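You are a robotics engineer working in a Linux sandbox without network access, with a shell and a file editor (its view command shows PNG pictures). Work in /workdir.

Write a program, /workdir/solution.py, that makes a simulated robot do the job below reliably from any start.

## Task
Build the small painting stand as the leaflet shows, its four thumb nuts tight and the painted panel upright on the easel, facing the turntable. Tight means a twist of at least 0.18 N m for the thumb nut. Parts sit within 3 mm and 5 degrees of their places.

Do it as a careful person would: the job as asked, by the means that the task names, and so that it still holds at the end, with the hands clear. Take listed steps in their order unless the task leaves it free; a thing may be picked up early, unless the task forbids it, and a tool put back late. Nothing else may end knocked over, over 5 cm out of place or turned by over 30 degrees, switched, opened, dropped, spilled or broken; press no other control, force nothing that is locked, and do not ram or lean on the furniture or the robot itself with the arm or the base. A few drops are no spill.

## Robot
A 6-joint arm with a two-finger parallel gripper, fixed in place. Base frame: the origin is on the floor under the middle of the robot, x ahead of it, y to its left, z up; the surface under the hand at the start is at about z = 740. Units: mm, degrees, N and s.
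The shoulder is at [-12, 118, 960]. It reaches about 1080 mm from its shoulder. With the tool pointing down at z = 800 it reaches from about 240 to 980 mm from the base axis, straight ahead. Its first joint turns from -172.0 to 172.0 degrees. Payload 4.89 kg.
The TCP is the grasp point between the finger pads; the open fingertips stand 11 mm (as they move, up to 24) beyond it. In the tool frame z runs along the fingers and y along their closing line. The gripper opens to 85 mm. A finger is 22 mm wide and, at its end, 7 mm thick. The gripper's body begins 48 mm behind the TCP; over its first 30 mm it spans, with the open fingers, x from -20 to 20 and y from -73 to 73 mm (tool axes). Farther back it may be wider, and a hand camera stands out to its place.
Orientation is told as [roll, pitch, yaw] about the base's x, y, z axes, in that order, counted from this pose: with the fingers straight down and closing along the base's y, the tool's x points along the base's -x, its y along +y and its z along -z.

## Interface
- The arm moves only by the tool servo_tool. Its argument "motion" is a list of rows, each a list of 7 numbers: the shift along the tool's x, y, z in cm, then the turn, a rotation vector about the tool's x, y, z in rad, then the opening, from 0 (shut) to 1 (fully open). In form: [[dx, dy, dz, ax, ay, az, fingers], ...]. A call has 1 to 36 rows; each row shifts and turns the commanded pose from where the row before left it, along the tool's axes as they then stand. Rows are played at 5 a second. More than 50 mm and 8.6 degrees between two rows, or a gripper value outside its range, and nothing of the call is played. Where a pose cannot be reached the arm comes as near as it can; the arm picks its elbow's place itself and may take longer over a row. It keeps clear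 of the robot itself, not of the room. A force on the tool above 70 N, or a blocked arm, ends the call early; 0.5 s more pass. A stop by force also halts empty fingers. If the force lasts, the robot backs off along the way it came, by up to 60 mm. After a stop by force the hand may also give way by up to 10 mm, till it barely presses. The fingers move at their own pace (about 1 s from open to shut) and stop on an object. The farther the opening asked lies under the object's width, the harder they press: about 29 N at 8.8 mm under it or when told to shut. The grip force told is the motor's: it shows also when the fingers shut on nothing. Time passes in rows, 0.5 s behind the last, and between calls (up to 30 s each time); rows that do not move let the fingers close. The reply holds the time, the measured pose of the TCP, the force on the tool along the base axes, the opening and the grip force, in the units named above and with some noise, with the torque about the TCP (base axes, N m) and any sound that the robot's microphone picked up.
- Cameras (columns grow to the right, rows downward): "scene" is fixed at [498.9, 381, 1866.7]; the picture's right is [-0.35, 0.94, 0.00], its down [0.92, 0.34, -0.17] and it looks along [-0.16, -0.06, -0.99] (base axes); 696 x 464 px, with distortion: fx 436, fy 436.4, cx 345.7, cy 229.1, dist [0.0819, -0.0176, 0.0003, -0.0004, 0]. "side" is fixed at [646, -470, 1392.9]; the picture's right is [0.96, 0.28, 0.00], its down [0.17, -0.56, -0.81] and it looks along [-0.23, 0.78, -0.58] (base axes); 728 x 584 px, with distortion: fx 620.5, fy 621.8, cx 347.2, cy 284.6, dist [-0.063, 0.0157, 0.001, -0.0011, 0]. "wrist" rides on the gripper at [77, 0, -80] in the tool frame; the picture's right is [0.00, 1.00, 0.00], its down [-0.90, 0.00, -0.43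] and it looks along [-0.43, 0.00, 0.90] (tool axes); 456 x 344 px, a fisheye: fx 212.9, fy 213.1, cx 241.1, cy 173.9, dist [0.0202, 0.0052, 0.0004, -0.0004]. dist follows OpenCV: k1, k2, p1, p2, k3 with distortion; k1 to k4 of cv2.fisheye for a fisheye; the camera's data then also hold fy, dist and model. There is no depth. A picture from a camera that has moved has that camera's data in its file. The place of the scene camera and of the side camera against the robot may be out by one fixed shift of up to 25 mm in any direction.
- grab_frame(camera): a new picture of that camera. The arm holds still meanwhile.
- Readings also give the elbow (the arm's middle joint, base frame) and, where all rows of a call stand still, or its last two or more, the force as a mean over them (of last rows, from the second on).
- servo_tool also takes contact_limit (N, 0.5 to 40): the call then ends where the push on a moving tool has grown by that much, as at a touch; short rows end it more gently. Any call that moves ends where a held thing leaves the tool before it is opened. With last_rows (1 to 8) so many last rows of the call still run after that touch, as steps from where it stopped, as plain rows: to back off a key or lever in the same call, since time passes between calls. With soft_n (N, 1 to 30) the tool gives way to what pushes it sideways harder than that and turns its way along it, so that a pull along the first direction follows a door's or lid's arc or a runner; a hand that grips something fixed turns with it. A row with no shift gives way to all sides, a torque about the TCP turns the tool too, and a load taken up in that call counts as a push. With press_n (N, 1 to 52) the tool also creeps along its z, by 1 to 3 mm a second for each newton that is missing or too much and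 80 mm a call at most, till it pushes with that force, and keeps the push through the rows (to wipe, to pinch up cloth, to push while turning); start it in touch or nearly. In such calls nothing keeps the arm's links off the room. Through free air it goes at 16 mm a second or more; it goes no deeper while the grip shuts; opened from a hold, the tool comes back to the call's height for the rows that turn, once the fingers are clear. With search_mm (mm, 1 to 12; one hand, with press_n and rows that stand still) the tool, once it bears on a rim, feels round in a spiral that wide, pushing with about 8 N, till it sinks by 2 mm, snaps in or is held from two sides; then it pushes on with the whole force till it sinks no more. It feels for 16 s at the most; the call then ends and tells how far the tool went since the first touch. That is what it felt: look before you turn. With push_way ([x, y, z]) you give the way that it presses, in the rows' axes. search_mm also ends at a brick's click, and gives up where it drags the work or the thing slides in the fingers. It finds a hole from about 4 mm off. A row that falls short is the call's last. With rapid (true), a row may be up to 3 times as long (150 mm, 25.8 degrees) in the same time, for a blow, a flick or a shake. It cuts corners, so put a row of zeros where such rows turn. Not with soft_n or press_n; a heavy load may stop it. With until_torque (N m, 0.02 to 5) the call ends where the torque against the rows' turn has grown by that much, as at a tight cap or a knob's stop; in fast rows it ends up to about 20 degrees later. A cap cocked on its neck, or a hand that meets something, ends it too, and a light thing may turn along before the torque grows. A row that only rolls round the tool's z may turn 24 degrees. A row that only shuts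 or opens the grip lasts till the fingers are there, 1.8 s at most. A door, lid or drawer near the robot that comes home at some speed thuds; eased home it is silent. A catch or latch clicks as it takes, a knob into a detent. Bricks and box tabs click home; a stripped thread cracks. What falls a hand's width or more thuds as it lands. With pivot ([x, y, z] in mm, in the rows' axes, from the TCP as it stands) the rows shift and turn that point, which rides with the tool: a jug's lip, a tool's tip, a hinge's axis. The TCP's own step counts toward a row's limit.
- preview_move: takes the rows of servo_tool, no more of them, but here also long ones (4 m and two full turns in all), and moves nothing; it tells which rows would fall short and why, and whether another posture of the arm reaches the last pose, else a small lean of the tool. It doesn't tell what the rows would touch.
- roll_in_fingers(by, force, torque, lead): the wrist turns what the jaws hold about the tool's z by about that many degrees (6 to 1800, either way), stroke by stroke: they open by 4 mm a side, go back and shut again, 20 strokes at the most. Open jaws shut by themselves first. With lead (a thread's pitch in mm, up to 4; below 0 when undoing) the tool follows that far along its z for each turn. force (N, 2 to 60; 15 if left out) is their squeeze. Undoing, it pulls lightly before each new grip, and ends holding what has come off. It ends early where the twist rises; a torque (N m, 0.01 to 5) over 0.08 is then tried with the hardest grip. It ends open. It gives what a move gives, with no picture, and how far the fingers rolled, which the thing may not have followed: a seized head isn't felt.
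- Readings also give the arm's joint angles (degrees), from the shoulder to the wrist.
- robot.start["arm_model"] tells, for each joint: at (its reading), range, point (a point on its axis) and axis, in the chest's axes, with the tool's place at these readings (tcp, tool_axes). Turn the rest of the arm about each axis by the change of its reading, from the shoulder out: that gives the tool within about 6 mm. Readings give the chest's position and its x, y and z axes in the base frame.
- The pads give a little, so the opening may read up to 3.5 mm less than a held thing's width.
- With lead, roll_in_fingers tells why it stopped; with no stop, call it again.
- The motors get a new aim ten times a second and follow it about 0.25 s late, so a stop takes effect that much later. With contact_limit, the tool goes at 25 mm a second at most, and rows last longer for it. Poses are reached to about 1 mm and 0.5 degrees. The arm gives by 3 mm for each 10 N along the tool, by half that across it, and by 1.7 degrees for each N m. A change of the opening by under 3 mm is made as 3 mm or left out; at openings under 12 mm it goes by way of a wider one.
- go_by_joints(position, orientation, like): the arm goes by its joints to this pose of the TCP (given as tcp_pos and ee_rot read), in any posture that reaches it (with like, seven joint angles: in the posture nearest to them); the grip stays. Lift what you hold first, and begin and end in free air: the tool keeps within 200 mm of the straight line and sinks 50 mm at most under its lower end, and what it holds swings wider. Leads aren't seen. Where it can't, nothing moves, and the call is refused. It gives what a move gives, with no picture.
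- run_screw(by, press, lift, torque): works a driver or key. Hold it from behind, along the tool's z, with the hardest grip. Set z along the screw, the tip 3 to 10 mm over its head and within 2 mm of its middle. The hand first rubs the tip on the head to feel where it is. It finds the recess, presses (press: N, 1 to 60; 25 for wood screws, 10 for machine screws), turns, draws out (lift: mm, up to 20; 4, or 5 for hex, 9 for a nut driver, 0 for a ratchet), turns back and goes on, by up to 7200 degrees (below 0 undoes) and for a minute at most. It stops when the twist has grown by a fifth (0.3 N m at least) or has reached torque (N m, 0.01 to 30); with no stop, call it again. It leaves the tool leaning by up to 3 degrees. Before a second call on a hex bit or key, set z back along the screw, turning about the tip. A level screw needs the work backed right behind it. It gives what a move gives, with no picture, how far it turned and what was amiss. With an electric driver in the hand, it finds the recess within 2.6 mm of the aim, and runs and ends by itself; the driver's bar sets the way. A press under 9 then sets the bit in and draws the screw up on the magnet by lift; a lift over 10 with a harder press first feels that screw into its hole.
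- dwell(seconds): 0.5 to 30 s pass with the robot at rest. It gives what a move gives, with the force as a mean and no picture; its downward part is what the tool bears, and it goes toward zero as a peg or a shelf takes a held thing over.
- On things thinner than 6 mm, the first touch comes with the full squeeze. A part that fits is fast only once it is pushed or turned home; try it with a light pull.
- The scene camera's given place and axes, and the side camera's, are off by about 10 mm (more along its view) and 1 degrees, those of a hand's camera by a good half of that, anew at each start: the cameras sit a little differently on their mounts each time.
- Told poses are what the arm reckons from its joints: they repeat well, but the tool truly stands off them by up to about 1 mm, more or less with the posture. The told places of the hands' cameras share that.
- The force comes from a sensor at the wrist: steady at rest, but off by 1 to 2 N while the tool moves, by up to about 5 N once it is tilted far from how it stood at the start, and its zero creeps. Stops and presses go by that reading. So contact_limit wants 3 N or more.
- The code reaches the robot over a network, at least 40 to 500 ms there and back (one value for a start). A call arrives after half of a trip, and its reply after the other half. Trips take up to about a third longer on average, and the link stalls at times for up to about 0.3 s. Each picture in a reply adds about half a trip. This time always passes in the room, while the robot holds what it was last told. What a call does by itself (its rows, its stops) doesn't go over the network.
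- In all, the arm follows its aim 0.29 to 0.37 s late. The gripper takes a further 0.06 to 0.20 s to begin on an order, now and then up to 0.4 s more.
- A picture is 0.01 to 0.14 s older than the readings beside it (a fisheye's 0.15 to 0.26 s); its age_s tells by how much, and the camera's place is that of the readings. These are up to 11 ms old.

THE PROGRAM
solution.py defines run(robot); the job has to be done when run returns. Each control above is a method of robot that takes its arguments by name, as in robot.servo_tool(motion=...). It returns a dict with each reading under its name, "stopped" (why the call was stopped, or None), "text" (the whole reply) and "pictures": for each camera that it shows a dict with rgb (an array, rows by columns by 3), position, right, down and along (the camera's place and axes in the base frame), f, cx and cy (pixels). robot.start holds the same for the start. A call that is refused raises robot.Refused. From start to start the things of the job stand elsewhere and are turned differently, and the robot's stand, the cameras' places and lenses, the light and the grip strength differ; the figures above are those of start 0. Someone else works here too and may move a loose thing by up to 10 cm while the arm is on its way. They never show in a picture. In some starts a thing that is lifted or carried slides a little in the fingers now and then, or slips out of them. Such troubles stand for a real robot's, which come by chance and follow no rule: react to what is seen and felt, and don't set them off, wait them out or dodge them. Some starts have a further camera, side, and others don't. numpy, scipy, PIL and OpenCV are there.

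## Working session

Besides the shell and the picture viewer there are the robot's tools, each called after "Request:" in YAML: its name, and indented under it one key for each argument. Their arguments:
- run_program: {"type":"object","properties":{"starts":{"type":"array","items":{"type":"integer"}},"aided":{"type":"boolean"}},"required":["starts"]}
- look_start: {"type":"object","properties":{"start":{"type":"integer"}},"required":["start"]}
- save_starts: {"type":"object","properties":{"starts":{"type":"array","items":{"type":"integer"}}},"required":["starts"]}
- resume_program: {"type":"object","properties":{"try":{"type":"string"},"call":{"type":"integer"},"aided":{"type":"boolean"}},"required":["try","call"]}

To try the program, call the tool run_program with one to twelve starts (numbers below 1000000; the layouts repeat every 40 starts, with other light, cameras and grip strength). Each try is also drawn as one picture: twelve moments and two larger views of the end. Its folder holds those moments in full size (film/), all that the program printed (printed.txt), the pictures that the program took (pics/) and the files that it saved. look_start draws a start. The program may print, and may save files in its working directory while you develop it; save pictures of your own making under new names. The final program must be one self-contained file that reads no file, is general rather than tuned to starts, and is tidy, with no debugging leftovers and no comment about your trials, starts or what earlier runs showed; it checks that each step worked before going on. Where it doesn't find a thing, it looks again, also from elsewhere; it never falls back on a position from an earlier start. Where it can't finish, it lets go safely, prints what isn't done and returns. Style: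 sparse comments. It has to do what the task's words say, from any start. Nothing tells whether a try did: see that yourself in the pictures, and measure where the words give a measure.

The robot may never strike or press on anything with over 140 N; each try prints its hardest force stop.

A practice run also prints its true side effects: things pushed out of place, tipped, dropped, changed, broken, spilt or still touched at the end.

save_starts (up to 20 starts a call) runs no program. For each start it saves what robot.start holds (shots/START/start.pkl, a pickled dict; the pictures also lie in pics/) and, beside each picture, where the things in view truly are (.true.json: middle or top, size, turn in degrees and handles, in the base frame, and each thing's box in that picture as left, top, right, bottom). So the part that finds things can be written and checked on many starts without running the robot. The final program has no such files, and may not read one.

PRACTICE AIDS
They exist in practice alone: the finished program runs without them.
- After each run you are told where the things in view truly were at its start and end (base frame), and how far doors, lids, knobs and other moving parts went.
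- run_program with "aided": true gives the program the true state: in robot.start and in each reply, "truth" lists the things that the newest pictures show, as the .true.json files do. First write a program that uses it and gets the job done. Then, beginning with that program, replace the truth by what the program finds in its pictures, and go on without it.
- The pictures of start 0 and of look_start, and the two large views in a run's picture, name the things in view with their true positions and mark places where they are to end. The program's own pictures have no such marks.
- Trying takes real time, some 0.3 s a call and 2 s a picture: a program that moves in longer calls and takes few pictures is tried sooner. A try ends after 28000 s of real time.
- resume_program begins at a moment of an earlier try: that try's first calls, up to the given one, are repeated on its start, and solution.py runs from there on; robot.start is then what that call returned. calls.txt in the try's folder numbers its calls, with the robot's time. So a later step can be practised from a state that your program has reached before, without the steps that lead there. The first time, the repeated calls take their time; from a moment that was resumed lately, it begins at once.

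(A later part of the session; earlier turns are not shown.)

Request:
run_program:
  starts: [141,113,114,115,116,117,118,119,120,123,127,128]
  aided: true

```text
start 141: the program ran to its end; ended at 805 s after 333 calls; force stops 0; side effects: none; picture: runs/030_start141/film.png
truly, at the start (base frame, mm): steel base plate middle [506.0, 508.0, 772.0], turned 69.0 degrees; truss rib middle [513.0, 261.0, 768.0], turned -44.0 degrees; truss rib middle [542.0, 233.0, 768.0], turned -44.0 degrees; deck plate middle [296.0, 631.0, 758.0], turned -45.0 degrees; ring arm middle [781.0, 196.0, 757.0], turned -43.0 degrees; easel cheek middle [575.0, 210.0, 812.0], turned -44.0 degrees; easel cheek middle [604.0, 182.0, 812.0], turned -44.0 degrees; cross bar middle [707.0, 397.0, 751.0], turned -44.0 degrees; cross bar middle [663.0, 331.0, 762.0], turned -44.0 degrees; small turntable middle [141.0, 707.0, 754.0], turned -50.0 degrees; rinse cup middle [274.0, 870.0, 766.0], turned 75.0 degrees; palette dish middle [362.0, 837.0, 749.0], turned 42.0 degrees; painted panel middle [695.0, 364.0, 834.0], turned -44.0 degrees; thumb nut middle [92.0, 623.0, 760.0], turned -26.0 degrees; thumb nut middle [60.0, 563.0, 748.0], turned -176.0 degrees; thumb nut middle [183.0, 767.0, 760.0], turned 92.0 degrees
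truly, at the end (base frame, mm): steel base plate middle [506.0, 508.0, 772.0], turned 69.0 degrees; truss rib middle [531.0, 574.0, 761.0], turned -111.0 degrees; truss rib middle [481.0, 443.0, 761.0], turned -111.0 degrees; deck plate middle [506.0, 508.0, 781.0], turned 69.0 degrees; ring arm middle [781.0, 196.0, 757.0], turned -43.0 degrees; easel cheek middle [465.0, 575.0, 839.0], turned 69.0 degrees; easel cheek middle [430.0, 486.0, 839.0], turned 69.0 degrees; cross bar middle [437.0, 534.0, 896.0], turned 69.0 degrees; cross bar middle [421.0, 540.0, 824.0], turned 69.0 degrees; small turntable middle [141.0, 707.0, 754.0], turned -50.0 degrees; rinse cup middle [274.0, 870.0, 766.0], turned 75.0 degrees; palette dish middle [362.0, 837.0, 749.0], turned 42.0 degrees; painted panel middle [454.0, 528.0, 882.0], turned 69.0 degrees; thumb nut middle [92.0, 623.0, 760.0], turned -26.0 degrees; thumb nut middle [60.0, 563.0, 748.0], turned -176.0 degrees; thumb nut middle [183.0, 767.0, 760.0], turned 92.0 degrees

start 113: the program ran to its end; ended at 1051 s after 417 calls; force stops 0; side effects: none; picture: runs/030_start113/film.png
truly, at the start (base frame, mm): steel base plate middle [410.0, 424.0, 772.0], turned 118.0 degrees; truss rib middle [435.0, 200.0, 768.0], turned -49.0 degrees; truss rib middle [462.0, 170.0, 768.0], turned -49.0 degrees; deck plate middle [239.0, 565.0, 758.0], turned -48.0 degrees; ring arm middle [690.0, 102.0, 757.0], turned -44.0 degrees; easel cheek middle [493.0, 144.0, 812.0], turned -49.0 degrees; easel cheek middle [519.0, 114.0, 812.0], turned -49.0 degrees; cross bar middle [313.0, 265.0, 751.0], turned 152.0 degrees; cross bar middle [719.0, 295.0, 751.0], turned -65.0 degrees; small turntable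 middle [111.0, 682.0, 754.0], turned -43.0 degrees; rinse cup middle [252.0, 879.0, 764.0], turned -25.0 degrees; palette dish middle [19.0, 578.0, 762.0], turned 130.0 degrees; painted panel middle [626.0, 287.0, 834.0], turned -49.0 degrees; thumb nut middle [173.0, 353.0, 748.0], turned -24.0 degrees; thumb nut middle [112.0, 415.0, 748.0], turned 119.0 degrees; thumb nut middle [48.0, 450.0, 748.0], turned -176.0 degrees
truly, at the end (base frame, mm): steel base plate middle [410.0, 424.0, 772.0], turned 118.0 degrees; truss rib middle [377.0, 485.0, 761.0], turned -62.0 degrees; truss rib middle [443.0, 362.0, 761.0], turned -62.0 degrees; deck plate middle [410.0, 424.0, 781.0], turned 118.0 degrees; ring arm middle [554.0, 271.0, 761.0], turned -140.0 degrees; easel cheek middle [495.0, 143.0, 812.0], turned -49.0 degrees; easel cheek middle [521.0, 112.0, 812.0], turned -49.0 degrees; cross bar middle [313.0, 265.0, 751.0], turned 152.0 degrees; cross bar middle [719.0, 295.0, 751.0], turned -65.0 degrees; small turntable middle [111.0, 682.0, 754.0], turned -43.0 degrees; rinse cup middle [252.0, 879.0, 764.0], turned -25.0 degrees; palette dish middle [19.0, 578.0, 762.0], turned 130.0 degrees; painted panel middle [639.0, 292.0, 834.0], turned -49.0 degrees; thumb nut middle [173.0, 353.0, 748.0], turned -24.0 degrees; thumb nut middle [112.0, 415.0, 748.0], turned 119.0 degrees; thumb nut middle [48.0, 450.0, 748.0], turned -176.0 degrees
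out of time

start 114: the program ran to its end; ended at 1100 s after 344 calls; force stops 0; side effects: stand rib1 is still touched; picture: runs/030_start114/film.png
truly, at the start (base frame, mm): steel base plate middle [313.0, 381.0, 772.0], turned 8.0 degrees; truss rib middle [413.0, 241.0, 768.0], turned -46.0 degrees; truss rib middle [441.0, 212.0, 768.0], turned -46.0 degrees; deck plate middle [195.0, 606.0, 758.0], turned -47.0 degrees; ring arm middle [669.0, 177.0, 757.0], turned -41.0 degrees; easel cheek middle [473.0, 188.0, 812.0], turned -46.0 degrees; easel cheek middle [501.0, 159.0, 812.0], turned -46.0 degrees; cross bar middle [640.0, 373.0, 751.0], turned -49.0 degrees; cross bar middle [565.0, 306.0, 762.0], turned -46.0 degrees; small turntable middle [82.0, 477.0, 750.0], turned 147.0 degrees; rinse cup middle [284.0, 790.0, 766.0], turned 127.0 degrees; palette dish middle [131.0, 803.0, 761.0], turned 143.0 degrees; painted panel middle [598.0, 338.0, 834.0], turned -46.0 degrees; thumb nut middle [-104.0, 624.0, 748.0], turned -33.0 degrees; thumb nut middle [10.0, 532.0, 748.0], turned -106.0 degrees; thumb nut middle [171.0, 877.0, 748.0], turned -139.0 degrees
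truly, at the end (base frame, mm): steel base plate middle [313.0, 381.0, 772.0], turned 8.0 degrees; truss rib middle [387.0, 350.0, 754.0], turned 146.0 degrees; truss rib middle [386.0, 385.0, 794.0], turned 8.0 degrees; deck plate middle [195.0, 606.0, 758.0], turned -47.0 degrees; ring arm middle [669.0, 177.0, 757.0], turned -41.0 degrees; easel cheek middle [473.0, 188.0, 812.0], turned -46.0 degrees; easel cheek middle [501.0, 159.0, 812.0], turned -46.0 degrees; cross bar middle [640.0, 373.0, 751.0], turned -49.0 degrees; cross bar middle [565.0, 306.0, 762.0], turned -46.0 degrees; small turntable middle [82.0, 477.0, 750.0], turned 147.0 degrees; rinse cup middle [284.0, 790.0, 766.0], turned 127.0 degrees; palette dish middle [131.0, 803.0, 761.0], turned 143.0 degrees; painted panel middle [597.0, 337.0, 834.0], turned -46.0 degrees; thumb nut middle [-104.0, 624.0, 748.0], turned -33.0 degrees; thumb nut middle [10.0, 532.0, 748.0], turned -106.0 degrees; thumb nut middle [171.0, 877.0, 748.0], turned -139.0 degrees
out of time

start 115: the program ran to its end; ended at 877 s after 271 calls; force stops 0; side effects: none; picture: runs/030_start115/film.png
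truly, at the start (base frame, mm): steel base plate middle [508.0, 484.0, 772.0], turned 30.0 degrees; truss rib middle [489.0, 225.0, 768.0], turned -46.0 degrees; truss rib middle [517.0, 196.0, 768.0], turned -46.0 degrees; deck plate middle [253.0, 569.0, 758.0], turned -44.0 degrees; ring arm middle [692.0, 121.0, 757.0], turned -51.0 degrees; easel cheek middle [549.0, 172.0, 812.0], turned -46.0 degrees; easel cheek middle [577.0, 143.0, 812.0], turned -46.0 degrees; cross bar middle [764.0, 337.0, 751.0], turned -93.0 degrees; cross bar middle [416.0, 349.0, 751.0], turned -47.0 degrees; small turntable middle [247.0, 361.0, 750.0], turned 50.0 degrees; rinse cup middle [337.0, 831.0, 764.0], turned -96.0 degrees; palette dish middle [204.0, 837.0, 761.0], turned 98.0 degrees; painted panel middle [675.0, 322.0, 834.0], turned -46.0 degrees; thumb nut middle [128.0, 733.0, 760.0], turned -106.0 degrees; thumb nut middle [99.0, 640.0, 760.0], turned -72.0 degrees; thumb nut middle [182.0, 674.0, 753.0], turned 63.0 degrees
truly, at the end (base frame, mm): steel base plate middle [508.0, 484.0, 772.0], turned 30.0 degrees; truss rib middle [568.0, 519.0, 761.0], turned 29.0 degrees; truss rib middle [447.0, 450.0, 761.0], turned 30.0 degrees; deck plate middle [508.0, 484.0, 781.0], turned 29.0 degrees; ring arm middle [659.0, 451.0, 751.0], turned -138.0 degrees; easel cheek middle [549.0, 172.0, 812.0], turned -46.0 degrees; easel cheek middle [577.0, 143.0, 812.0], turned -46.0 degrees; cross bar middle [764.0, 337.0, 751.0], turned -93.0 degrees; cross bar middle [416.0, 349.0, 751.0], turned -47.0 degrees; small turntable middle [536.0, 433.0, 787.0], turned -150.0 degrees; rinse cup middle [337.0, 831.0, 764.0], turned -96.0 degrees; palette dish middle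 [204.0, 837.0, 761.0], turned 98.0 degrees; painted panel middle [673.0, 319.0, 834.0], turned -46.0 degrees; thumb nut middle [128.0, 733.0, 760.0], turned -106.0 degrees; thumb nut middle [99.0, 640.0, 760.0], turned -72.0 degrees; thumb nut middle [182.0, 674.0, 753.0], turned 63.0 degrees
FAILED ring there is no room to grip the ring
FAILED dish there is no room to grip the dish

start 116: the program ran to its end; ended at 712 s after 305 calls; force stops 0; side effects: none; picture: runs/030_start116/film.png
truly, at the start (base frame, mm): steel base plate middle [397.0, 442.0, 772.0], turned -42.0 degrees; truss rib middle [448.0, 196.0, 768.0], turned -45.0 degrees; truss rib middle [476.0, 168.0, 768.0], turned -45.0 degrees; deck plate middle [227.0, 544.0, 758.0], turned -46.0 degrees; ring arm middle [659.0, 89.0, 757.0], turned -50.0 degrees; easel cheek middle [508.0, 144.0, 812.0], turned -45.0 degrees; easel cheek middle [537.0, 115.0, 812.0], turned -45.0 degrees; cross bar middle [445.0, 232.0, 751.0], turned -133.0 degrees; cross bar middle [356.0, 210.0, 751.0], turned -138.0 degrees; small turntable middle [89.0, 651.0, 754.0], turned -45.0 degrees; rinse cup middle [182.0, 783.0, 778.0], turned 91.0 degrees; palette dish middle [260.0, 741.0, 752.0], turned -178.0 degrees; painted panel middle [632.0, 295.0, 834.0], turned -45.0 degrees; thumb nut middle [71.0, 498.0, 748.0], turned 0.0 degrees; thumb nut middle [93.0, 441.0, 748.0], turned 72.0 degrees; thumb nut middle [110.0, 759.0, 748.0], turned 30.0 degrees
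truly, at the end (base frame, mm): steel base plate middle [397.0, 442.0, 772.0], turned -42.0 degrees; truss rib middle [449.0, 395.0, 761.0], turned -42.0 degrees; truss rib middle [345.0, 488.0, 761.0], turned -42.0 degrees; deck plate middle [397.0, 441.0, 781.0], turned -42.0 degrees; ring arm middle [472.0, 374.0, 788.0], turned -42.0 degrees; easel cheek middle [508.0, 144.0, 812.0], turned -45.0 degrees; easel cheek middle [537.0, 115.0, 812.0], turned -45.0 degrees; cross bar middle [445.0, 232.0, 751.0], turned -133.0 degrees; cross bar middle [356.0, 210.0, 751.0], turned -138.0 degrees; small turntable middle [359.0, 398.0, 787.0], turned -75.0 degrees; rinse cup middle [770.0, 180.0, 24.0], turned -179.0 degrees; palette dish middle [260.0, 741.0, 752.0], turned -178.0 degrees; painted panel middle [632.0, 295.0, 834.0], turned -45.0 degrees; thumb nut middle [71.0, 498.0, 748.0], turned 0.0 degrees; thumb nut middle [93.0, 441.0, 748.0], turned 72.0 degrees; thumb nut middle [110.0, 759.0, 748.0], turned 30.0 degrees
FAILED cup it is not to be found

start 117: the program ran to its end; ended at 621 s after 266 calls; force stops 0; side effects: none; picture: runs/030_start117/film.png
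truly, at the start (base frame, mm): steel base plate middle [447.0, 488.0, 772.0], turned -40.0 degrees; truss rib middle [515.0, 304.0, 768.0], turned -46.0 degrees; truss rib middle [543.0, 275.0, 768.0], turned -46.0 degrees; deck plate middle [312.0, 652.0, 758.0], turned -43.0 degrees; ring arm middle [786.0, 238.0, 757.0], turned -56.0 degrees; easel cheek middle [575.0, 251.0, 812.0], turned -46.0 degrees; easel cheek middle [603.0, 222.0, 812.0], turned -46.0 degrees; cross bar middle [715.0, 514.0, 751.0], turned -40.0 degrees; cross bar middle [823.0, 417.0, 751.0], turned 113.0 degrees; small turntable middle [217.0, 781.0, 754.0], turned -41.0 degrees; rinse cup middle [524.0, 706.0, 766.0], turned -125.0 degrees; palette dish middle [438.0, 780.0, 749.0], turned -165.0 degrees; painted panel middle [701.0, 401.0, 834.0], turned -46.0 degrees; thumb nut middle [278.0, 435.0, 748.0], turned -53.0 degrees; thumb nut middle [235.0, 892.0, 748.0], turned 96.0 degrees; thumb nut middle [229.0, 522.0, 748.0], turned -20.0 degrees
truly, at the end (base frame, mm): steel base plate middle [447.0, 488.0, 772.0], turned -40.0 degrees; truss rib middle [500.0, 444.0, 761.0], turned -40.0 degrees; truss rib middle [393.0, 533.0, 761.0], turned -40.0 degrees; deck plate middle [447.0, 488.0, 781.0], turned -40.0 degrees; ring arm middle [524.0, 424.0, 788.0], turned -40.0 degrees; easel cheek middle [523.0, 504.0, 839.0], turned -40.0 degrees; easel cheek middle [450.0, 566.0, 839.0], turned -40.0 degrees; cross bar middle [716.0, 515.0, 751.0], turned -43.0 degrees; cross bar middle [823.0, 417.0, 751.0], turned 113.0 degrees; small turntable middle [217.0, 781.0, 754.0], turned -41.0 degrees; rinse cup middle [524.0, 706.0, 766.0], turned -125.0 degrees; palette dish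 middle [438.0, 780.0, 749.0], turned -165.0 degrees; painted panel middle [700.0, 399.0, 834.0], turned -46.0 degrees; thumb nut middle [278.0, 435.0, 748.0], turned -53.0 degrees; thumb nut middle [235.0, 892.0, 748.0], turned 96.0 degrees; thumb nut middle [229.0, 522.0, 748.0], turned -20.0 degrees

start 118: the program ran to its end; ended at 794 s after 318 calls; force stops 0; side effects: none; picture: runs/030_start118/film.png
truly, at the start (base frame, mm): steel base plate middle [406.0, 395.0, 772.0], turned -47.0 degrees; truss rib middle [483.0, 161.0, 768.0], turned -45.0 degrees; truss rib middle [511.0, 132.0, 768.0], turned -45.0 degrees; deck plate middle [257.0, 536.0, 758.0], turned -49.0 degrees; ring arm middle [713.0, 61.0, 757.0], turned -49.0 degrees; easel cheek middle [544.0, 108.0, 812.0], turned -45.0 degrees; easel cheek middle [572.0, 80.0, 812.0], turned -45.0 degrees; cross bar middle [596.0, 354.0, 751.0], turned -160.0 degrees; cross bar middle [741.0, 272.0, 751.0], turned 145.0 degrees; small turntable middle [118.0, 617.0, 754.0], turned -42.0 degrees; rinse cup middle [267.0, 794.0, 766.0], turned 137.0 degrees; palette dish middle [107.0, 454.0, 749.0], turned 8.0 degrees; painted panel middle [667.0, 260.0, 834.0], turned -45.0 degrees; thumb nut middle [235.0, 250.0, 748.0], turned -80.0 degrees; thumb nut middle [182.0, 357.0, 748.0], turned 104.0 degrees; thumb nut middle [235.0, 339.0, 748.0], turned -9.0 degrees
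truly, at the end (base frame, mm): steel base plate middle [406.0, 395.0, 772.0], turned -47.0 degrees; truss rib middle [453.0, 343.0, 761.0], turned -47.0 degrees; truss rib middle [358.0, 446.0, 761.0], turned 133.0 degrees; deck plate middle [406.0, 395.0, 781.0], turned -47.0 degrees; ring arm middle [474.0, 322.0, 784.0], turned -47.0 degrees; easel cheek middle [469.0, 261.0, 779.0], turned -46.0 degrees; easel cheek middle [484.0, 402.0, 839.0], turned -47.0 degrees; cross bar middle [608.0, 199.0, 762.0], turned 135.0 degrees; cross bar middle [741.0, 272.0, 751.0], turned 145.0 degrees; small turntable middle [118.0, 617.0, 754.0], turned -42.0 degrees; rinse cup middle [267.0, 794.0, 766.0], turned 137.0 degrees; palette dish middle [107.0, 454.0, 749.0], turned 8.0 degrees; painted panel middle [666.0, 257.0, 834.0], turned -45.0 degrees; thumb nut middle [235.0, 250.0, 748.0], turned -80.0 degrees; thumb nut middle [182.0, 357.0, 748.0], turned 104.0 degrees; thumb nut middle [235.0, 339.0, 748.0], turned -9.0 degrees
FAILED cheek it is not to be found

start 119: the program ran to its end; ended at 604 s after 252 calls; force stops 0; side effects: none; picture: runs/030_start119/film.png
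truly, at the start (base frame, mm): steel base plate middle [503.0, 568.0, 772.0], turned 128.0 degrees; truss rib middle [479.0, 293.0, 768.0], turned -43.0 degrees; truss rib middle [508.0, 265.0, 768.0], turned -43.0 degrees; deck plate middle [260.0, 666.0, 758.0], turned -45.0 degrees; ring arm middle [708.0, 217.0, 757.0], turned -41.0 degrees; easel cheek middle [542.0, 242.0, 812.0], turned -43.0 degrees; easel cheek middle [571.0, 215.0, 812.0], turned -43.0 degrees; cross bar middle [569.0, 457.0, 751.0], turned 47.0 degrees; cross bar middle [387.0, 356.0, 751.0], turned 38.0 degrees; small turntable middle [190.0, 802.0, 754.0], turned -44.0 degrees; rinse cup middle [350.0, 801.0, 766.0], turned -25.0 degrees; palette dish middle [313.0, 511.0, 749.0], turned -135.0 degrees; painted panel middle [660.0, 398.0, 834.0], turned -43.0 degrees; thumb nut middle [236.0, 934.0, 748.0], turned 174.0 degrees; thumb nut middle [240.0, 829.0, 760.0], turned -131.0 degrees; thumb nut middle [78.0, 595.0, 748.0], turned -23.0 degrees
truly, at the end (base frame, mm): steel base plate middle [503.0, 568.0, 772.0], turned 128.0 degrees; truss rib middle [460.0, 624.0, 761.0], turned -52.0 degrees; truss rib middle [546.0, 513.0, 761.0], turned -52.0 degrees; deck plate middle [503.0, 569.0, 781.0], turned 128.0 degrees; ring arm middle [708.0, 217.0, 757.0], turned -41.0 degrees; easel cheek middle [424.0, 568.0, 839.0], turned 128.0 degrees; easel cheek middle [484.0, 493.0, 839.0], turned 128.0 degrees; cross bar middle [446.0, 523.0, 896.0], turned 128.0 degrees; cross bar middle [432.0, 512.0, 824.0], turned 128.0 degrees; small turntable middle [190.0, 802.0, 754.0], turned -44.0 degrees; rinse cup middle [350.0, 801.0, 766.0], turned -25.0 degrees; palette dish middle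 [310.0, 510.0, 749.0], turned -139.0 degrees; painted panel middle [659.0, 397.0, 834.0], turned -43.0 degrees; thumb nut middle [236.0, 934.0, 748.0], turned 174.0 degrees; thumb nut middle [240.0, 829.0, 760.0], turned -131.0 degrees; thumb nut middle [78.0, 595.0, 748.0], turned -23.0 degrees

start 120: the program ran to its end; ended at 701 s after 288 calls; force stops 0; side effects: none; picture: runs/030_start120/film.png
truly, at the start (base frame, mm): steel base plate middle [374.0, 311.0, 772.0], turned 123.0 degrees; truss rib middle [499.0, 173.0, 768.0], turned -36.0 degrees; truss rib middle [532.0, 150.0, 768.0], turned -36.0 degrees; deck plate middle [272.0, 532.0, 758.0], turned -46.0 degrees; ring arm middle [750.0, 117.0, 757.0], turned -45.0 degrees; easel cheek middle [568.0, 131.0, 812.0], turned -36.0 degrees; easel cheek middle [600.0, 108.0, 812.0], turned -36.0 degrees; cross bar middle [579.0, 497.0, 751.0], turned -28.0 degrees; cross bar middle [639.0, 264.0, 762.0], turned -36.0 degrees; small turntable middle [114.0, 464.0, 750.0], turned 26.0 degrees; rinse cup middle [163.0, 612.0, 778.0], turned 38.0 degrees; palette dish middle [255.0, 809.0, 749.0], turned 57.0 degrees; painted panel middle [665.0, 301.0, 834.0], turned -36.0 degrees; thumb nut middle [0.0, 492.0, 748.0], turned 96.0 degrees; thumb nut middle [148.0, 341.0, 748.0], turned -49.0 degrees; thumb nut middle [433.0, 520.0, 748.0], turned -143.0 degrees
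truly, at the end (base frame, mm): steel base plate middle [374.0, 311.0, 772.0], turned 123.0 degrees; truss rib middle [336.0, 369.0, 761.0], turned -57.0 degrees; truss rib middle [412.0, 252.0, 761.0], turned 123.0 degrees; deck plate middle [374.0, 311.0, 781.0], turned 123.0 degrees; ring arm middle [750.0, 117.0, 757.0], turned -46.0 degrees; easel cheek middle [296.0, 318.0, 839.0], turned 122.0 degrees; easel cheek middle [347.0, 237.0, 839.0], turned 122.0 degrees; cross bar middle [297.0, 263.0, 824.0], turned 122.0 degrees; cross bar middle [312.0, 272.0, 896.0], turned -58.0 degrees; small turntable middle [114.0, 464.0, 750.0], turned 26.0 degrees; rinse cup middle [163.0, 612.0, 778.0], turned 38.0 degrees; palette dish middle [255.0, 809.0, 749.0], turned 57.0 degrees; painted panel middle [335.0, 270.0, 882.0], turned 122.0 degrees; thumb nut middle [0.0, 492.0, 748.0], turned 96.0 degrees; thumb nut middle [148.0, 341.0, 748.0], turned -49.0 degrees; thumb nut middle [433.0, 520.0, 748.0], turned -143.0 degrees

start 123: the program ran to its end; ended at 848 s after 363 calls; force stops 1, the hardest at 95 N; side effects: none; picture: runs/030_start123/film.png
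truly, at the start (base frame, mm): steel base plate middle [348.0, 415.0, 772.0], turned -65.0 degrees; truss rib middle [389.0, 233.0, 768.0], turned -48.0 degrees; truss rib middle [415.0, 203.0, 768.0], turned -48.0 degrees; deck plate middle [195.0, 585.0, 758.0], turned -45.0 degrees; ring arm middle [600.0, 99.0, 757.0], turned -37.0 degrees; easel cheek middle [447.0, 178.0, 812.0], turned -48.0 degrees; easel cheek middle [473.0, 148.0, 812.0], turned -48.0 degrees; cross bar middle [598.0, 442.0, 751.0], turned 158.0 degrees; cross bar middle [544.0, 292.0, 762.0], turned -48.0 degrees; small turntable middle [277.0, 744.0, 750.0], turned -74.0 degrees; rinse cup middle [348.0, 693.0, 766.0], turned -126.0 degrees; palette dish middle [269.0, 871.0, 757.0], turned -18.0 degrees; painted panel middle [578.0, 323.0, 834.0], turned -48.0 degrees; thumb nut middle [52.0, 515.0, 748.0], turned -13.0 degrees; thumb nut middle [102.0, 742.0, 760.0], turned 143.0 degrees; thumb nut middle [192.0, 332.0, 748.0], turned 178.0 degrees
truly, at the end (base frame, mm): steel base plate middle [348.0, 415.0, 772.0], turned -65.0 degrees; truss rib middle [378.0, 352.0, 761.0], turned -65.0 degrees; truss rib middle [318.0, 478.0, 761.0], turned -65.0 degrees; deck plate middle [349.0, 415.0, 781.0], turned -65.0 degrees; ring arm middle [600.0, 99.0, 757.0], turned -37.0 degrees; easel cheek middle [385.0, 485.0, 839.0], turned -66.0 degrees; easel cheek middle [425.0, 397.0, 839.0], turned -64.0 degrees; cross bar middle [431.0, 453.0, 824.0], turned -65.0 degrees; cross bar middle [415.0, 445.0, 896.0], turned -65.0 degrees; small turntable middle [277.0, 744.0, 750.0], turned -74.0 degrees; rinse cup middle [348.0, 693.0, 766.0], turned -126.0 degrees; palette dish middle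 [269.0, 871.0, 757.0], turned -18.0 degrees; painted panel middle [304.0, 403.0, 799.0], turned -54.0 degrees; thumb nut middle [52.0, 515.0, 748.0], turned -13.0 degrees; thumb nut middle [102.0, 742.0, 760.0], turned 143.0 degrees; thumb nut middle [192.0, 332.0, 748.0], turned 178.0 degrees
FAILED panel it is not to be found

start 127: the program ran to its end; ended at 1064 s after 377 calls; force stops 0; side effects: none; picture: runs/030_start127/film.png
truly, at the start (base frame, mm): steel base plate middle [583.0, 30.0, 772.0], turned -90.0 degrees; truss rib middle [454.0, -169.0, 768.0], turned -90.0 degrees; truss rib middle [455.0, -209.0, 768.0], turned -90.0 degrees; deck plate middle [543.0, 237.0, 758.0], turned -87.0 degrees; ring arm middle [568.0, -403.0, 757.0], turned -94.0 degrees; easel cheek middle [461.0, -249.0, 812.0], turned -90.0 degrees; easel cheek middle [461.0, -289.0, 812.0], turned -90.0 degrees; cross bar middle [747.0, -255.0, 751.0], turned 170.0 degrees; cross bar middle [495.0, -110.0, 751.0], turned 145.0 degrees; small turntable middle [528.0, 404.0, 754.0], turned -91.0 degrees; rinse cup middle [735.0, 334.0, 766.0], turned 120.0 degrees; palette dish middle [667.0, 415.0, 761.0], turned -165.0 degrees; painted panel middle [655.0, -229.0, 834.0], turned -90.0 degrees; thumb nut middle [439.0, 367.0, 760.0], turned 177.0 degrees; thumb nut middle [376.0, 259.0, 748.0], turned 1.0 degrees; thumb nut middle [352.0, 431.0, 748.0], turned 107.0 degrees
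truly, at the end (base frame, mm): steel base plate middle [583.0, 30.0, 772.0], turned -90.0 degrees; truss rib middle [584.0, -40.0, 761.0], turned -90.0 degrees; truss rib middle [583.0, 100.0, 761.0], turned -90.0 degrees; deck plate middle [584.0, 30.0, 781.0], turned -90.0 degrees; ring arm middle [568.0, -403.0, 757.0], turned -94.0 degrees; easel cheek middle [646.0, -17.0, 839.0], turned -90.0 degrees; easel cheek middle [646.0, 79.0, 839.0], turned -90.0 degrees; cross bar middle [657.0, 31.0, 896.0], turned 90.0 degrees; cross bar middle [675.0, 31.0, 824.0], turned -90.0 degrees; small turntable middle [528.0, 404.0, 754.0], turned -91.0 degrees; rinse cup middle [735.0, 334.0, 766.0], turned 120.0 degrees; palette dish middle [667.0, 415.0, 761.0], turned -165.0 degrees; painted panel middle [662.0, -194.0, 821.0], turned -16.0 degrees; thumb nut middle [439.0, 367.0, 760.0], turned 177.0 degrees; thumb nut middle [376.0, 259.0, 748.0], turned 1.0 degrees; thumb nut middle [352.0, 431.0, 748.0], turned 107.0 degrees
out of time

start 128: the program ran to its end; ended at 1040 s after 415 calls; force stops 0; side effects: none; picture: runs/030_start128/film.png
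truly, at the start (base frame, mm): steel base plate middle [342.0, 418.0, 772.0], turned 175.0 degrees; truss rib middle [371.0, 178.0, 768.0], turned -45.0 degrees; truss rib middle [399.0, 150.0, 768.0], turned -45.0 degrees; deck plate middle [153.0, 571.0, 758.0], turned -50.0 degrees; ring arm middle [630.0, 134.0, 757.0], turned -43.0 degrees; easel cheek middle [431.0, 126.0, 812.0], turned -45.0 degrees; easel cheek middle [459.0, 97.0, 812.0], turned -45.0 degrees; cross bar middle [319.0, 178.0, 743.0], turned -134.0 degrees; cross bar middle [551.0, 450.0, 751.0], turned 121.0 degrees; small turntable middle [18.0, 651.0, 754.0], turned -45.0 degrees; rinse cup middle [250.0, 710.0, 766.0], turned 127.0 degrees; palette dish middle [81.0, 795.0, 752.0], turned 81.0 degrees; painted panel middle [555.0, 277.0, 834.0], turned -45.0 degrees; thumb nut middle [120.0, 323.0, 748.0], turned -70.0 degrees; thumb nut middle [-47.0, 684.0, 748.0], turned 91.0 degrees; thumb nut middle [17.0, 420.0, 748.0], turned -155.0 degrees
truly, at the end (base frame, mm): steel base plate middle [317.0, 427.0, 772.0], turned 180.0 degrees; truss rib middle [245.0, 427.0, 762.0], turned 0.0 degrees; truss rib middle [387.0, 426.0, 761.0], turned 0.0 degrees; deck plate middle [318.0, 428.0, 781.0], turned 180.0 degrees; ring arm middle [630.0, 134.0, 757.0], turned -43.0 degrees; easel cheek middle [365.0, 365.0, 839.0], turned 180.0 degrees; easel cheek middle [269.0, 366.0, 839.0], turned 180.0 degrees; cross bar middle [317.0, 354.0, 896.0], turned 179.0 degrees; cross bar middle [317.0, 336.0, 824.0], turned 0.0 degrees; small turntable middle [18.0, 651.0, 754.0], turned -45.0 degrees; rinse cup middle [250.0, 710.0, 766.0], turned 127.0 degrees; palette dish middle [81.0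, 795.0, 752.0], turned 81.0 degrees; painted panel middle [489.0, 209.0, 760.0], turned -45.0 degrees; thumb nut middle [120.0, 323.0, 748.0], turned -70.0 degrees; thumb nut middle [-47.0, 684.0, 748.0], turned 91.0 degrees; thumb nut middle [17.0, 420.0, 748.0], turned -155.0 degrees
FAILED panel no grip suits it
```

```bash
cd /workdir && cat lg.sh && ./lg.sh 030_start115 "STEP|TROUBLE|DROP|inspect|drag|candidate|SOUND|aside" 220 | tail -60
```

```text
#!/bin/sh
# ./lg.sh run [pattern] [width]
grep -v -E "^ *[0-9]+ +[0-9]+ (board|ring|rack|rib|cheek|panel|turntable|cup|dish|bar|nut|pic) " /workdir/runs/$1/log.txt | grep -E "${2:-.}" | sed 's/-0\. /0 /g; s/\. / /g; s/\[ /[/g; s/ \]/]/g; s/^ *//; s/the commanded pose is now the measured one//; s/the tool went since the first touch//; s/ it sank and bears again, or is held from two sides/sank/' | cut -c1-${3:-260}
37    98 STEP 0 rib cpu 53.52
41   111 inspect rib <[489.5 225.9 757.9 0 0 -45.6] d[-0.1 0.1 0 0 0 0] e0.97 c0.87 s0.92 n171>
58   146 STEP 1 rib cpu 63.48
64   162 inspect rib <[517.1 197.3 758.1 0 0 -45.7] d[-0.1 0 0 0 0 0] e0.97 c0.91 s0.94 n171>
81   190 STEP 2 deck cpu 68.12
87   201 inspect deck <[252.2 570 763 0 0 -43.6] d[-0.1 0.1 0 0 0 0] e0.92 c0.88 s0.90 n1122>
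104   232 STEP 3 ring cpu 70.31
110   249 inspect ring <[672.5 146.1 760.9 0 0 -50.9] d[0.1 0.1 0.3 0 0 0.1] e0.90 c0.91 s0.90 n708>
121   272 DROP ring 15 24 [567.4 519.3 979.9 0.1 0.2 29.7]
122   274 TROUBLE Slipped('dropped')
130   292 inspect ring <[681.1 472.6 743.4 179.9 -9.9 -138.2] d[3.4 0 -5.8 -4 1.1 -3] e0.97 c0.89 s0.89 n611>
134   314 inspect ring <[681 472.5 743.6 179.9 -9.8 -138.2] d[-7 -6.1 1.8 -33.5 26.5 3.4] e0.97 c0.86 s0.88 n695>
138   335 inspect ring <[680.9 472.4 743.3 179.8 -10.1 -138.2] d[0 0 0 0 0 0.] e0.97 c0.86 s0.88 n694>
138   335 TROUBLE Trouble('there is no room to grip the ring')
144   372 inspect ring <[680.9 472.4 743.5 179.8 -10 -138.2] d[0 -1.7 -3.4 -3.3 8 -0.7] e0.98 c0.87 s0.88 n694>
144   372 TROUBLE Trouble('there is no room to grip the ring')
150   411 inspect ring <[680.8 472.3 743.2 179.9 -10 -138.2] d[-0.5 1.2 -2.3 4.4 -2.4 0] e0.98 c0.87 s0.88 n694>
150   411 TROUBLE Trouble('there is no room to grip the ring')
156   449 inspect ring <[680.9 472.3 743.4 179.9 -9.8 -138.2] d[0 0 0 0 0 0.] e0.98 c0.86 s0.88 n694>
156   449 TROUBLE Trouble('there is no room to grip the ring')
158   477 STEP 4 turntable cpu 197.31
162   485 inspect turntable <[246.6 361.7 740.7 0 0 -6.3] d[0 0 -0.1 0 0 0] e0.94 c0.52 s0.73 n188>
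173   507 DROP turntable 1 15 [278.6 377.8 835.5 0 -0.1 142.7]
174   509 TROUBLE Slipped('dropped')
182   522 inspect turntable <[296.7 316.2 760.6 -180 0 0.2] d[-0.3 0.1 -0.2 0 0 0] e0.98 c0.50 s0.70 n238>
186   532 inspect turntable <[296.8 316.5 760.6 -180 0 -0.1] d[-0.1 0.4 -0.2 0 0 0] e0.83 c0.35 s0.55 n242>
188   545 inspect turntable <[296.9 316.5 760.6 -180 0 0] d[0.1 0.1 -0.3 0 0 0] e0.85 c0.31 s0.54 n362>
192   560 inspect turntable <[297.1 316.3 760.7 -180 0 0.2] d[0.2 0.1 -0.1 0 0 0] e0.93 c0.25 s0.55 n241>
194   566 inspect turntable <[296.9 316.3 760.6 -180 0 0.1] d[0.1 0.1 -0.2 0 0 0] e0.86 c0.30 s0.54 n363>
217   621 inspect turntable <[300.5 446.7 740.7 0 0 -0.1] d[0.1 -0.1 -0.1 0 0 0] e0.90 c0.69 s0.80 n188>
221   630 inspect turntable <[300.7 446.7 740.7 0 0 -0.1] d[0.1 -0.1 -0.1 0 0 0] e0.89 c0.58 s0.73 n188>
238   666 STEP 5 dish cpu 239.56
244   677 inspect dish <[203.4 837.4 752.8 0 0 0] d[0 0 0 0 0 -0.] e0.88 c0.72 s0.80 n178>
244   677 TROUBLE Trouble('there is no room to grip the dish')
250   718 inspect dish <[203.5 837.7 752.9 0 0 0] d[0.1 0.2 0.1 0 0 0] e0.82 c0.67 s0.75 n178>
250   718 TROUBLE Trouble('there is no room to grip the dish')
256   758 inspect dish <[203.5 837.5 752.8 0 0 0] d[0 0.1 0 0 0 0] e0.85 c0.67 s0.76 n178>
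256   758 TROUBLE Trouble('there is no room to grip the dish')
262   799 inspect dish <[203.5 837.4 752.8 0 0 0.1] d[0 0.1 0 0 0 0] e0.87 c0.66 s0.76 n178>
262   799 TROUBLE Trouble('there is no room to grip the dish')
268   839 inspect dish <[203.4 837.5 752.9 0 0 0.3] d[0 0.1 0.1 0 0 0] e0.85 c0.66 s0.76 n178>
268   839 TROUBLE Trouble('there is no room to grip the dish')
270   874 STEP 6 end cpu 590.32
```

```bash
cd /workdir && for r in runs/025_* runs/026_* runs/028_*; do awk -v r=$r '/STEP/{s=$5} /Slipped/{print r, s, $1, $2}' $r/log.txt; done
```

```text
runs/025_start40 deck 104 252
runs/025_start40 cheek 523 1198
runs/025_start44 bar 572 1316
runs/025_start44 turntable 749 1738
runs/025_start47 dish 621 1449
runs/025_start47 panel 686 1591
runs/025_start51 rib 50 122
runs/026_start54 ring 120 274
runs/026_start54 nut 213 459
runs/026_start62 bar 613 1251
runs/026_start76 bar 562 1331
runs/026_start85 ring 151 330
runs/026_start88 ring 130 289
runs/028_start66 cheek 523 1118
runs/028_start70 cheek 556 1292
```

View /workdir/runs/030_start115/film.png

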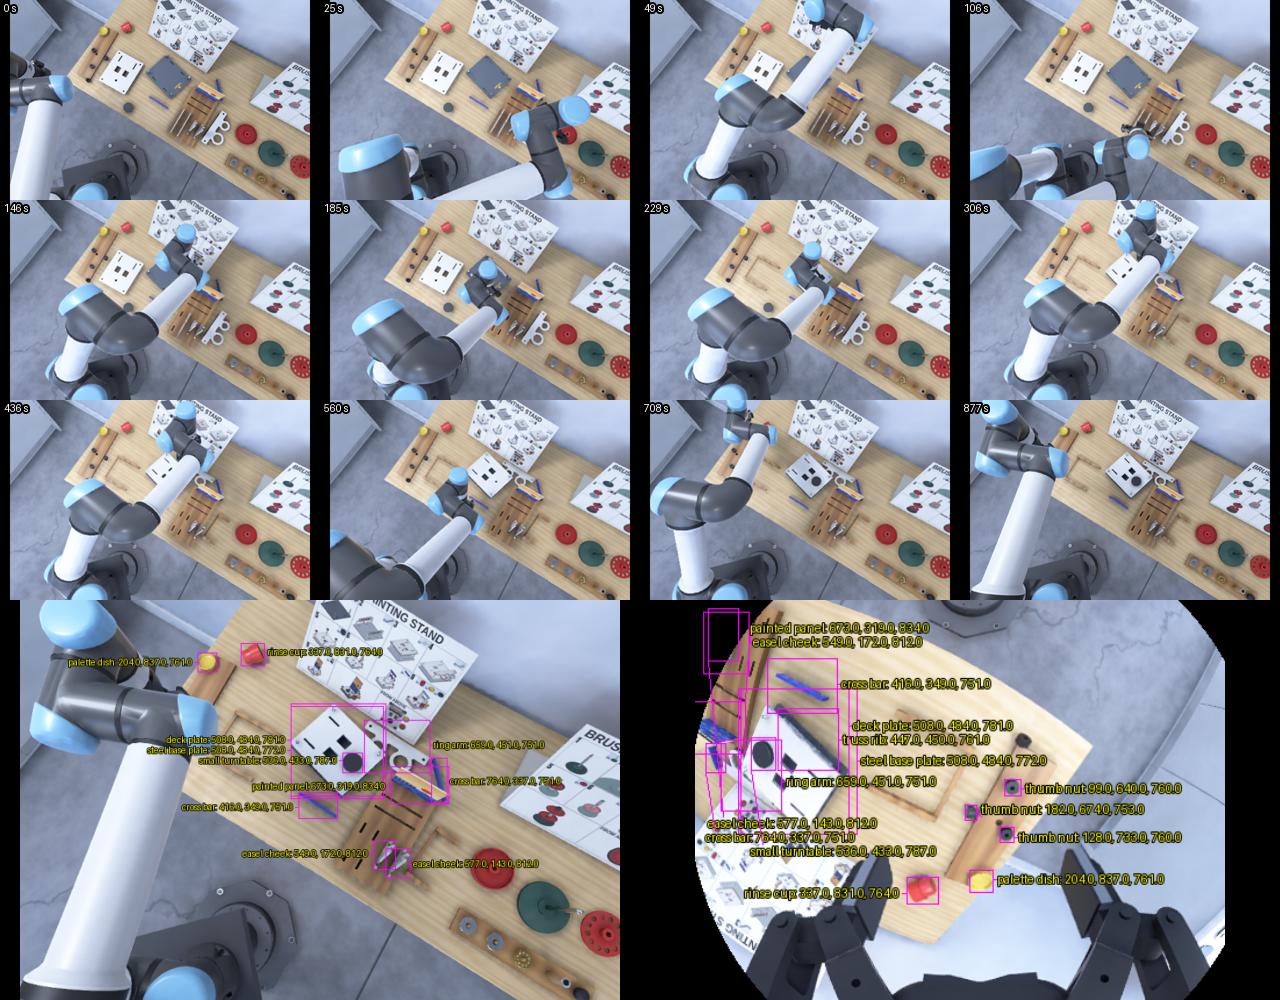

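```bash
cd /workdir && for s in 113 114; do echo == $s; ./lg.sh 030_start$s "STEP|TROUBLE|DROP|inspect|drag|candidate|SOUND|aside|pick|grip|check" 200 | awk '/DROP/{f=1} f' | head -75; done
```

```text
== 113
49   121 DROP rib 3 15 [428.8 340.1 821.8 -0.1 0.3 124.8]
50   122 TROUBLE Slipped('dropped')
58   135 inspect rib <[436.8 249.1 745.2 0 0 -50.3] d[0 -0.1 -0.3 0 0 -0.1] e0.89 c0.90 s0.90 n305>
62   145 inspect rib <[437.1 249 745.4 0 0 -50.3] d[0 0 -0.1 0 0 0] e0.74 c0.75 s0.74 n294>
66   151 inspect rib <[436.9 249.1 745.4 0 0 -50.3] d[0 0 0 0 0 -0.] e0.76 c0.76 s0.76 n294>
69   158 pick <[437.9 249.7 745.5 0 0 -50.2] d[0.9 0.6 0 0 0 0] e1.00 c0.81 s0.90 n137> 2.17 [0 0 34.2 180 0 -90] [436.9 249.1 779.6 180 0 -140.3] False [377.9 486.3 751.1 0 0 -61.9]
74   166 grip 6.00 40.10 [-0.4 -0.5 0] [0.3 0.1 0.3 0 0 -0.1]
83   179 check rib <[378.1 486.2 751.4 0.1 -0.1 118.2] d[0.4 -0.1 0.3 0.1 0.1 0.1] e1.00 c0.16 s0.58 n141> [-0.2 0.1 0.7 0 0 -179.8]
83   179 STEP 1 rib cpu 70.57
89   190 inspect rib <[463.1 170.3 757.4 0 0 -48.8] d[0.2 -0.2 -0.1 0 0 -0.1] e0.93 c0.93 s0.93 n171>
92   196 pick <[462.8 170.2 757.5 0 0 131.1] d[-0.3 -0.1 0 0 0 -0.1] e0.99 c0.96 s0.98 n98> 2.34 [0 45 34.2 180 0 90] [429.2 140.7 791.7 180 0 -138.8] False [443.5 362.8 751.1 0 0 118]
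97   204 grip 6.00 40.70 [0.3 -0.4 -0.4] [-0.4 0.2 0.3 -0.2 -0.1 0.3]
106   216 check rib <[442.7 361.5 751.4 0 0.5 118.1] d[-0.7 -0.7 0.3 -0.5 -0.3 -0.1] e0.99 c0.15 s0.57 n98> [-0.1 0 -0.5 0 0.1 0]
106   216 STEP 2 deck cpu 74.14
112   226 inspect deck <[238.9 565.3 762.6 0 0 -47.9] d[0 0.1 0 0 0 0] e0.89 c0.86 s0.88 n1122>
115   232 pick <[239.4 565.8 762.4 0 0 -47.9] d[0.5 0.5 -0.2 0 0 0] e0.95 c0.93 s0.94 n431> 0.43 [0 2 11.9 180 0 90] [240.4 566.7 774.6 -180 0 42.1] False [410.3 424.1 785.1 0 0 118.1]
120   240 grip 24.00 42.00 [-0.2 -2 2.4] [-0.3 -0.2 0.1 0 0.1 0.1]
129   260 check deck <[410.3 424.3 785.1 -0.2 -0.3 117.9] d[0 0.2 0 0.3 0 -0.1] e0.99 c0.94 s0.97 n422> [0 0.2 0.2 -0.2 -0.1 -0.2]
129   260 STEP 3 ring cpu 76.79
135   271 inspect ring <[668.9 123.6 760.4 0 0 -43.9] d[0 -0.1 0.3 0 0 0] e0.89 c0.85 s0.87 n708>
138   279 pick <[668.6 124 760.6 0 0 -43.8] d[-0.3 0.4 0.2 0 -0.1 0.1] e0.91 c0.85 s0.88 n334> 3.88 [42.7 3.8 4.9 -180 0 -175.7] [702.3 96.8 765.3 180 0 140.4] False [377.4 486 791.1 0 0 118]
143   287 grip 49.60 39.80 [0.1 -0.3 0.6] [-0.2 0 0 0 0.1 0.1]
146   293 DROP ring 15 34 [516.5 348.7 979 -0.2 0.1 48.7]
147   295 TROUBLE Slipped('dropped')
155   312 inspect ring <[572.8 320.4 778.9 169.1 8.1 -145.9] d[-5.2 0.7 2.8 5.3 -9.3 3.7] e0.96 c0.82 s0.85 n680>
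159   330 inspect ring <[572.6 319.9 779.2 169.1 8.2 -145.9] d[-5.8 1.3 2.8 2.6 1.8 1.9] e0.92 c0.83 s0.84 n708>
163   344 inspect ring <[572.7 320 779.3 169.1 8.3 -146] d[0 0 0 0 0 0.] e0.95 c0.84 s0.85 n708>
163   344 drag [527.7 329.6 813.8 180 0 -54.4] [-24.4 -17.5 0]
169   374 dragged [503.7 311.8 802.7 -179.8 -0.3 -54.4] [0 -0.5 3.2] 
176   385 inspect ring <[564.5 315.3 774.4 171.8 6.5 -141.1] d[-5.5 -6.4 11.6 1.5 -9.3 -4.5] e0.91 c0.82 s0.82 n708>
176   385 drag [497.4 347.2 809.9 180 0 -50.1] [19.2 -23 0]
182   416 dragged [516.3 324.8 808.3 -179.8 0.4 -50.1] [-1 1.8 4.3] 
189   427 inspect ring <[573.1 304 772.7 172.3 5.9 -141.1] d[-3 -0.4 3.5 -6.7 -3.7 -5.9] e0.92 c0.84 s0.84 n708>
189   427 drag [506.1 335.9 808 180 0 -50.3] [-2.8 -29.9 0]
195   464 dragged [502.9 305.6 793.8 -179.9 0.2 -50.4] [0.3 -0.2 -0.7] 
202   475 inspect ring <[573.7 295.9 758.3 180 0 -142.3] d[0 -0.1 -0.1 0 0 0] e0.98 c0.91 s0.91 n708>
202   475 drag [523.7 299.8 788.1 -165 0 -52.3] [18.4 -23.7 0]
208   499 dragged [541.3 276.2 788.7 -165 0.3 -52.3] [-2.7 0.9 5.3] 
215   511 inspect ring <[576.7 293.2 758.2 180 0 -141.2] d[-0.1 0 -0.2 0 0 0] e0.98 c0.90 s0.90 n708>
215   511 drag [526.6 296.1 788 -165 0 -51.2] [18.8 -23.4 0]
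221   538 dragged [544.3 273.2 788.6 -165 0.1 -51.2] [-3.4 1.5 5.2] 
228   550 inspect ring <[576.7 292.8 758.3 180 0 -141] d[-0.1 0 -0.1 0 0 0] e0.96 c0.89 s0.88 n708>
228   550 TROUBLE Trouble('no grip suits it')
234   563 inspect ring <[576.7 292.6 758.3 -180 0 -141] d[0 -0.1 -0.1 0 0 0] e0.98 c0.87 s0.88 n708>
234   563 drag [526.6 295.4 788 -165 0 -51] [18.9 -23.3 0]
240   579 dragged [544.8 272.3 788.7 -165 0.1 -50.9] [-3.1 1 5] 
247   590 inspect ring <[576.7 292.4 758.5 180 0 -140.8] d[0.1 0.1 0.1 0 0 0] e0.95 c0.88 s0.88 n708>
247   590 drag [526.6 295 788.3 -165 0 -50.8] [19 -23.2 0]
253   614 dragged [544.6 272.1 788.7 -164.9 0.3 -50.6] [-2.8 1.5 5.7] 
260   625 inspect ring <[576.9 292.2 758.4 180 0 -140.5] d[0 0 0 0 0 -0.] e0.96 c0.90 s0.89 n708>
260   625 drag [526.8 294.5 788.1 -165 0 -50.5] [19.1 -23.2 0]
266   655 dragged [546 271.2 786.4 -164.9 -0.2 -50.7] [-0.1 -0.9 -0.3] 
273   666 inspect ring <[576.8 292.1 758.3 180 0 -140.3] d[0 0 0 0 0 -0.] e0.97 c0.90 s0.90 n708>
277   678 inspect ring <[576.7 292 758.2 180 0 -140.3] d[-0.1 -0.1 -0.2 0 0 0] e0.97 c0.88 s0.88 n708>
277   678 drag [526.6 294.2 788 -165 0 -50.3] [19.1 -23.1 0]
283   695 dragged [545.3 271.4 788.5 -165.2 0.4 -50.1] [-3.2 0.7 5.7] 
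290   707 inspect ring <[576.8 291.7 758.4 180 0 -140.2] d[0 0.1 0 0 0 0] e0.96 c0.89 s0.89 n708>
290   707 drag [526.7 293.7 788.2 -165 0 -50.2] [19.2 -23 0]
296   732 dragged [545.6 270.8 788.7 -165.1 0.2 -50.1] [-2.4 0.7 5.9] 
303   743 inspect ring <[577 291.5 758.4 180 0 -140] d[0 0 0 0 0 -0.1] e0.98 c0.91 s0.90 n708>
303   743 TROUBLE Trouble('no grip suits it')
309   756 inspect ring <[577.1 291.6 758.3 180 0 -140] d[0 0 -0.1 0 0 0] e0.98 c0.90 s0.90 n708>
309   756 drag [526.9 293.5 788.1 -165 0 -50] [19.3 -23 0]
315   773 dragged [545.7 270.3 788.5 -165.2 0.4 -49.8] [-2.5 1.9 5] 
322   784 inspect ring <[577 291.6 758.3 180 0 -140] d[-0.1 0 -0.1 0 0 0] e0.95 c0.89 s0.88 n708>
322   784 drag [526.9 293.5 788.1 -165 0 -50] [19.3 -23 0]
328   810 dragged [545.4 270.8 788.7 -165.2 0.2 -50] [-3.5 -0.2 6.3] 
335   822 inspect ring <[577.3 291.4 758.4 180 0 -140] d[0 0 0 0 0 -0.1] e0.95 c0.88 s0.88 n708>
335   822 drag [527.2 293.3 788.2 -165 0 -50] [19.3 -23 0]
341   848 dragged [545.3 270.6 788.5 -165 0.3 -50] [-3.7 1.2 6.4] 
348   860 inspect ring <[577.5 291.4 758.2 180 0 -140] d[-0.1 0 -0.1 0 0 0] e0.98 c0.91 s0.90 n708>
348   860 drag [527.3 293.3 788 -165 0 -50] [19.3 -23 0]
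354   884 dragged [546 270.1 788.5 -164.9 0.2 -50] [-2.4 1 5.7] 
361   896 inspect ring <[577.7 291.2 758.4 180 0 -140] d[0 0 0 0 0 -0.] e0.96 c0.89 s0.89 n708>
361   896 drag [527.6 293.1 788.2 -165 0 -50] [19.3 -23 0]
== 114
47   131 DROP rib 8 15 [382.4 391.1 851.2 -0.3 0.1 8.3]
48   132 TROUBLE Slipped('dropped')
56   146 inspect rib <[389.1 395.3 755.3 0 0 8.9] d[-0.1 -0.2 0 0 0 0.5] e0.29 c0.23 s0.26 n306>
60   162 inspect rib <[390 382.6 755.3 0 0 8.4] d[-0.2 -0.7 0 0 0 0] e0.33 c0.25 s0.29 n296>
64   183 inspect rib <[441.7 212.1 756.9 0 0 -45.5] d[-0.1 0.1 0 0 0 0] e0.94 c0.88 s0.91 n171>
67   189 pick <[442 212.3 756.9 0 0 134.5] d[0.3 0.3 0 0 0 -0.1] e1.00 c0.93 s0.96 n89> 2.44 [0 45 34.2 180 0 90] [409.6 180.5 791.1 -180 0 -135.5] False [382.7 391.2 750.3 0 0 -171.5]
72   198 grip 6.10 35.20 [0 -0.2 0.4] [0.1 0.1 0 -0.1 0.1 0.1]
137   437 TROUBLE Trouble('it does not go in')
150   464 inspect rib <[441.9 211.8 757.1 0 0 134.3] d[-0.1 0.1 0 0 0 0] e0.95 c0.88 s0.92 n171>
153   472 pick <[442.2 212.1 757.1 0 0 134.4] d[0.2 0.3 0 0 0 0.1] e1.00 c0.93 s0.97 n90> 2.44 [0 45 34.2 180 0 90] [409.7 180.3 791.3 -180 0 -135.7] False [382.8 390.4 750.3 0 0 -171.6]
158   481 grip 6.10 35.50 [0.2 -0.8 0.3] [0.3 0.1 0.4 -0.1 0 0.1]
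223   720 TROUBLE Trouble('it does not go in')
236   747 inspect rib <[442.1 211.7 757.1 0 0 134.3] d[0 0 0 0 0 0.] e0.96 c0.87 s0.91 n171>
239   755 pick <[442.1 211.9 757.1 0 0 134.4] d[0 0.1 0 0 0 0.1] e0.98 c0.93 s0.95 n90> 2.44 [0 45 34.2 180 0 90] [409.9 180.3 791.3 180 0 -135.7] False [382.6 391.1 750.3 0 0 -171.4]
244   764 grip 6.10 35.90 [-0.2 -0.3 0.1] [0.1 0.3 0.6 0 0.1 0]
309  1002 TROUBLE Trouble('it does not go in')
322  1029 inspect rib <[442.6 212.2 756.7 0 0 134.2] d[0 0 0 0 0 0.] e0.96 c0.88 s0.92 n169>
325  1037 pick <[442.8 212.5 756.7 0 0 134.2] d[0.2 0.3 0 0 0 0] e1.00 c0.95 s0.97 n88> 2.44 [0 45 34.2 180 0 90] [410.4 180.8 790.9 -180 0 -135.8] False [382.7 391 750.3 0 0 -171.4]
330  1046 grip 6.10 35.40 [0.3 -0.7 0.5] [0.2 0.2 0.4 -0.1 0.1 -0.2]
```

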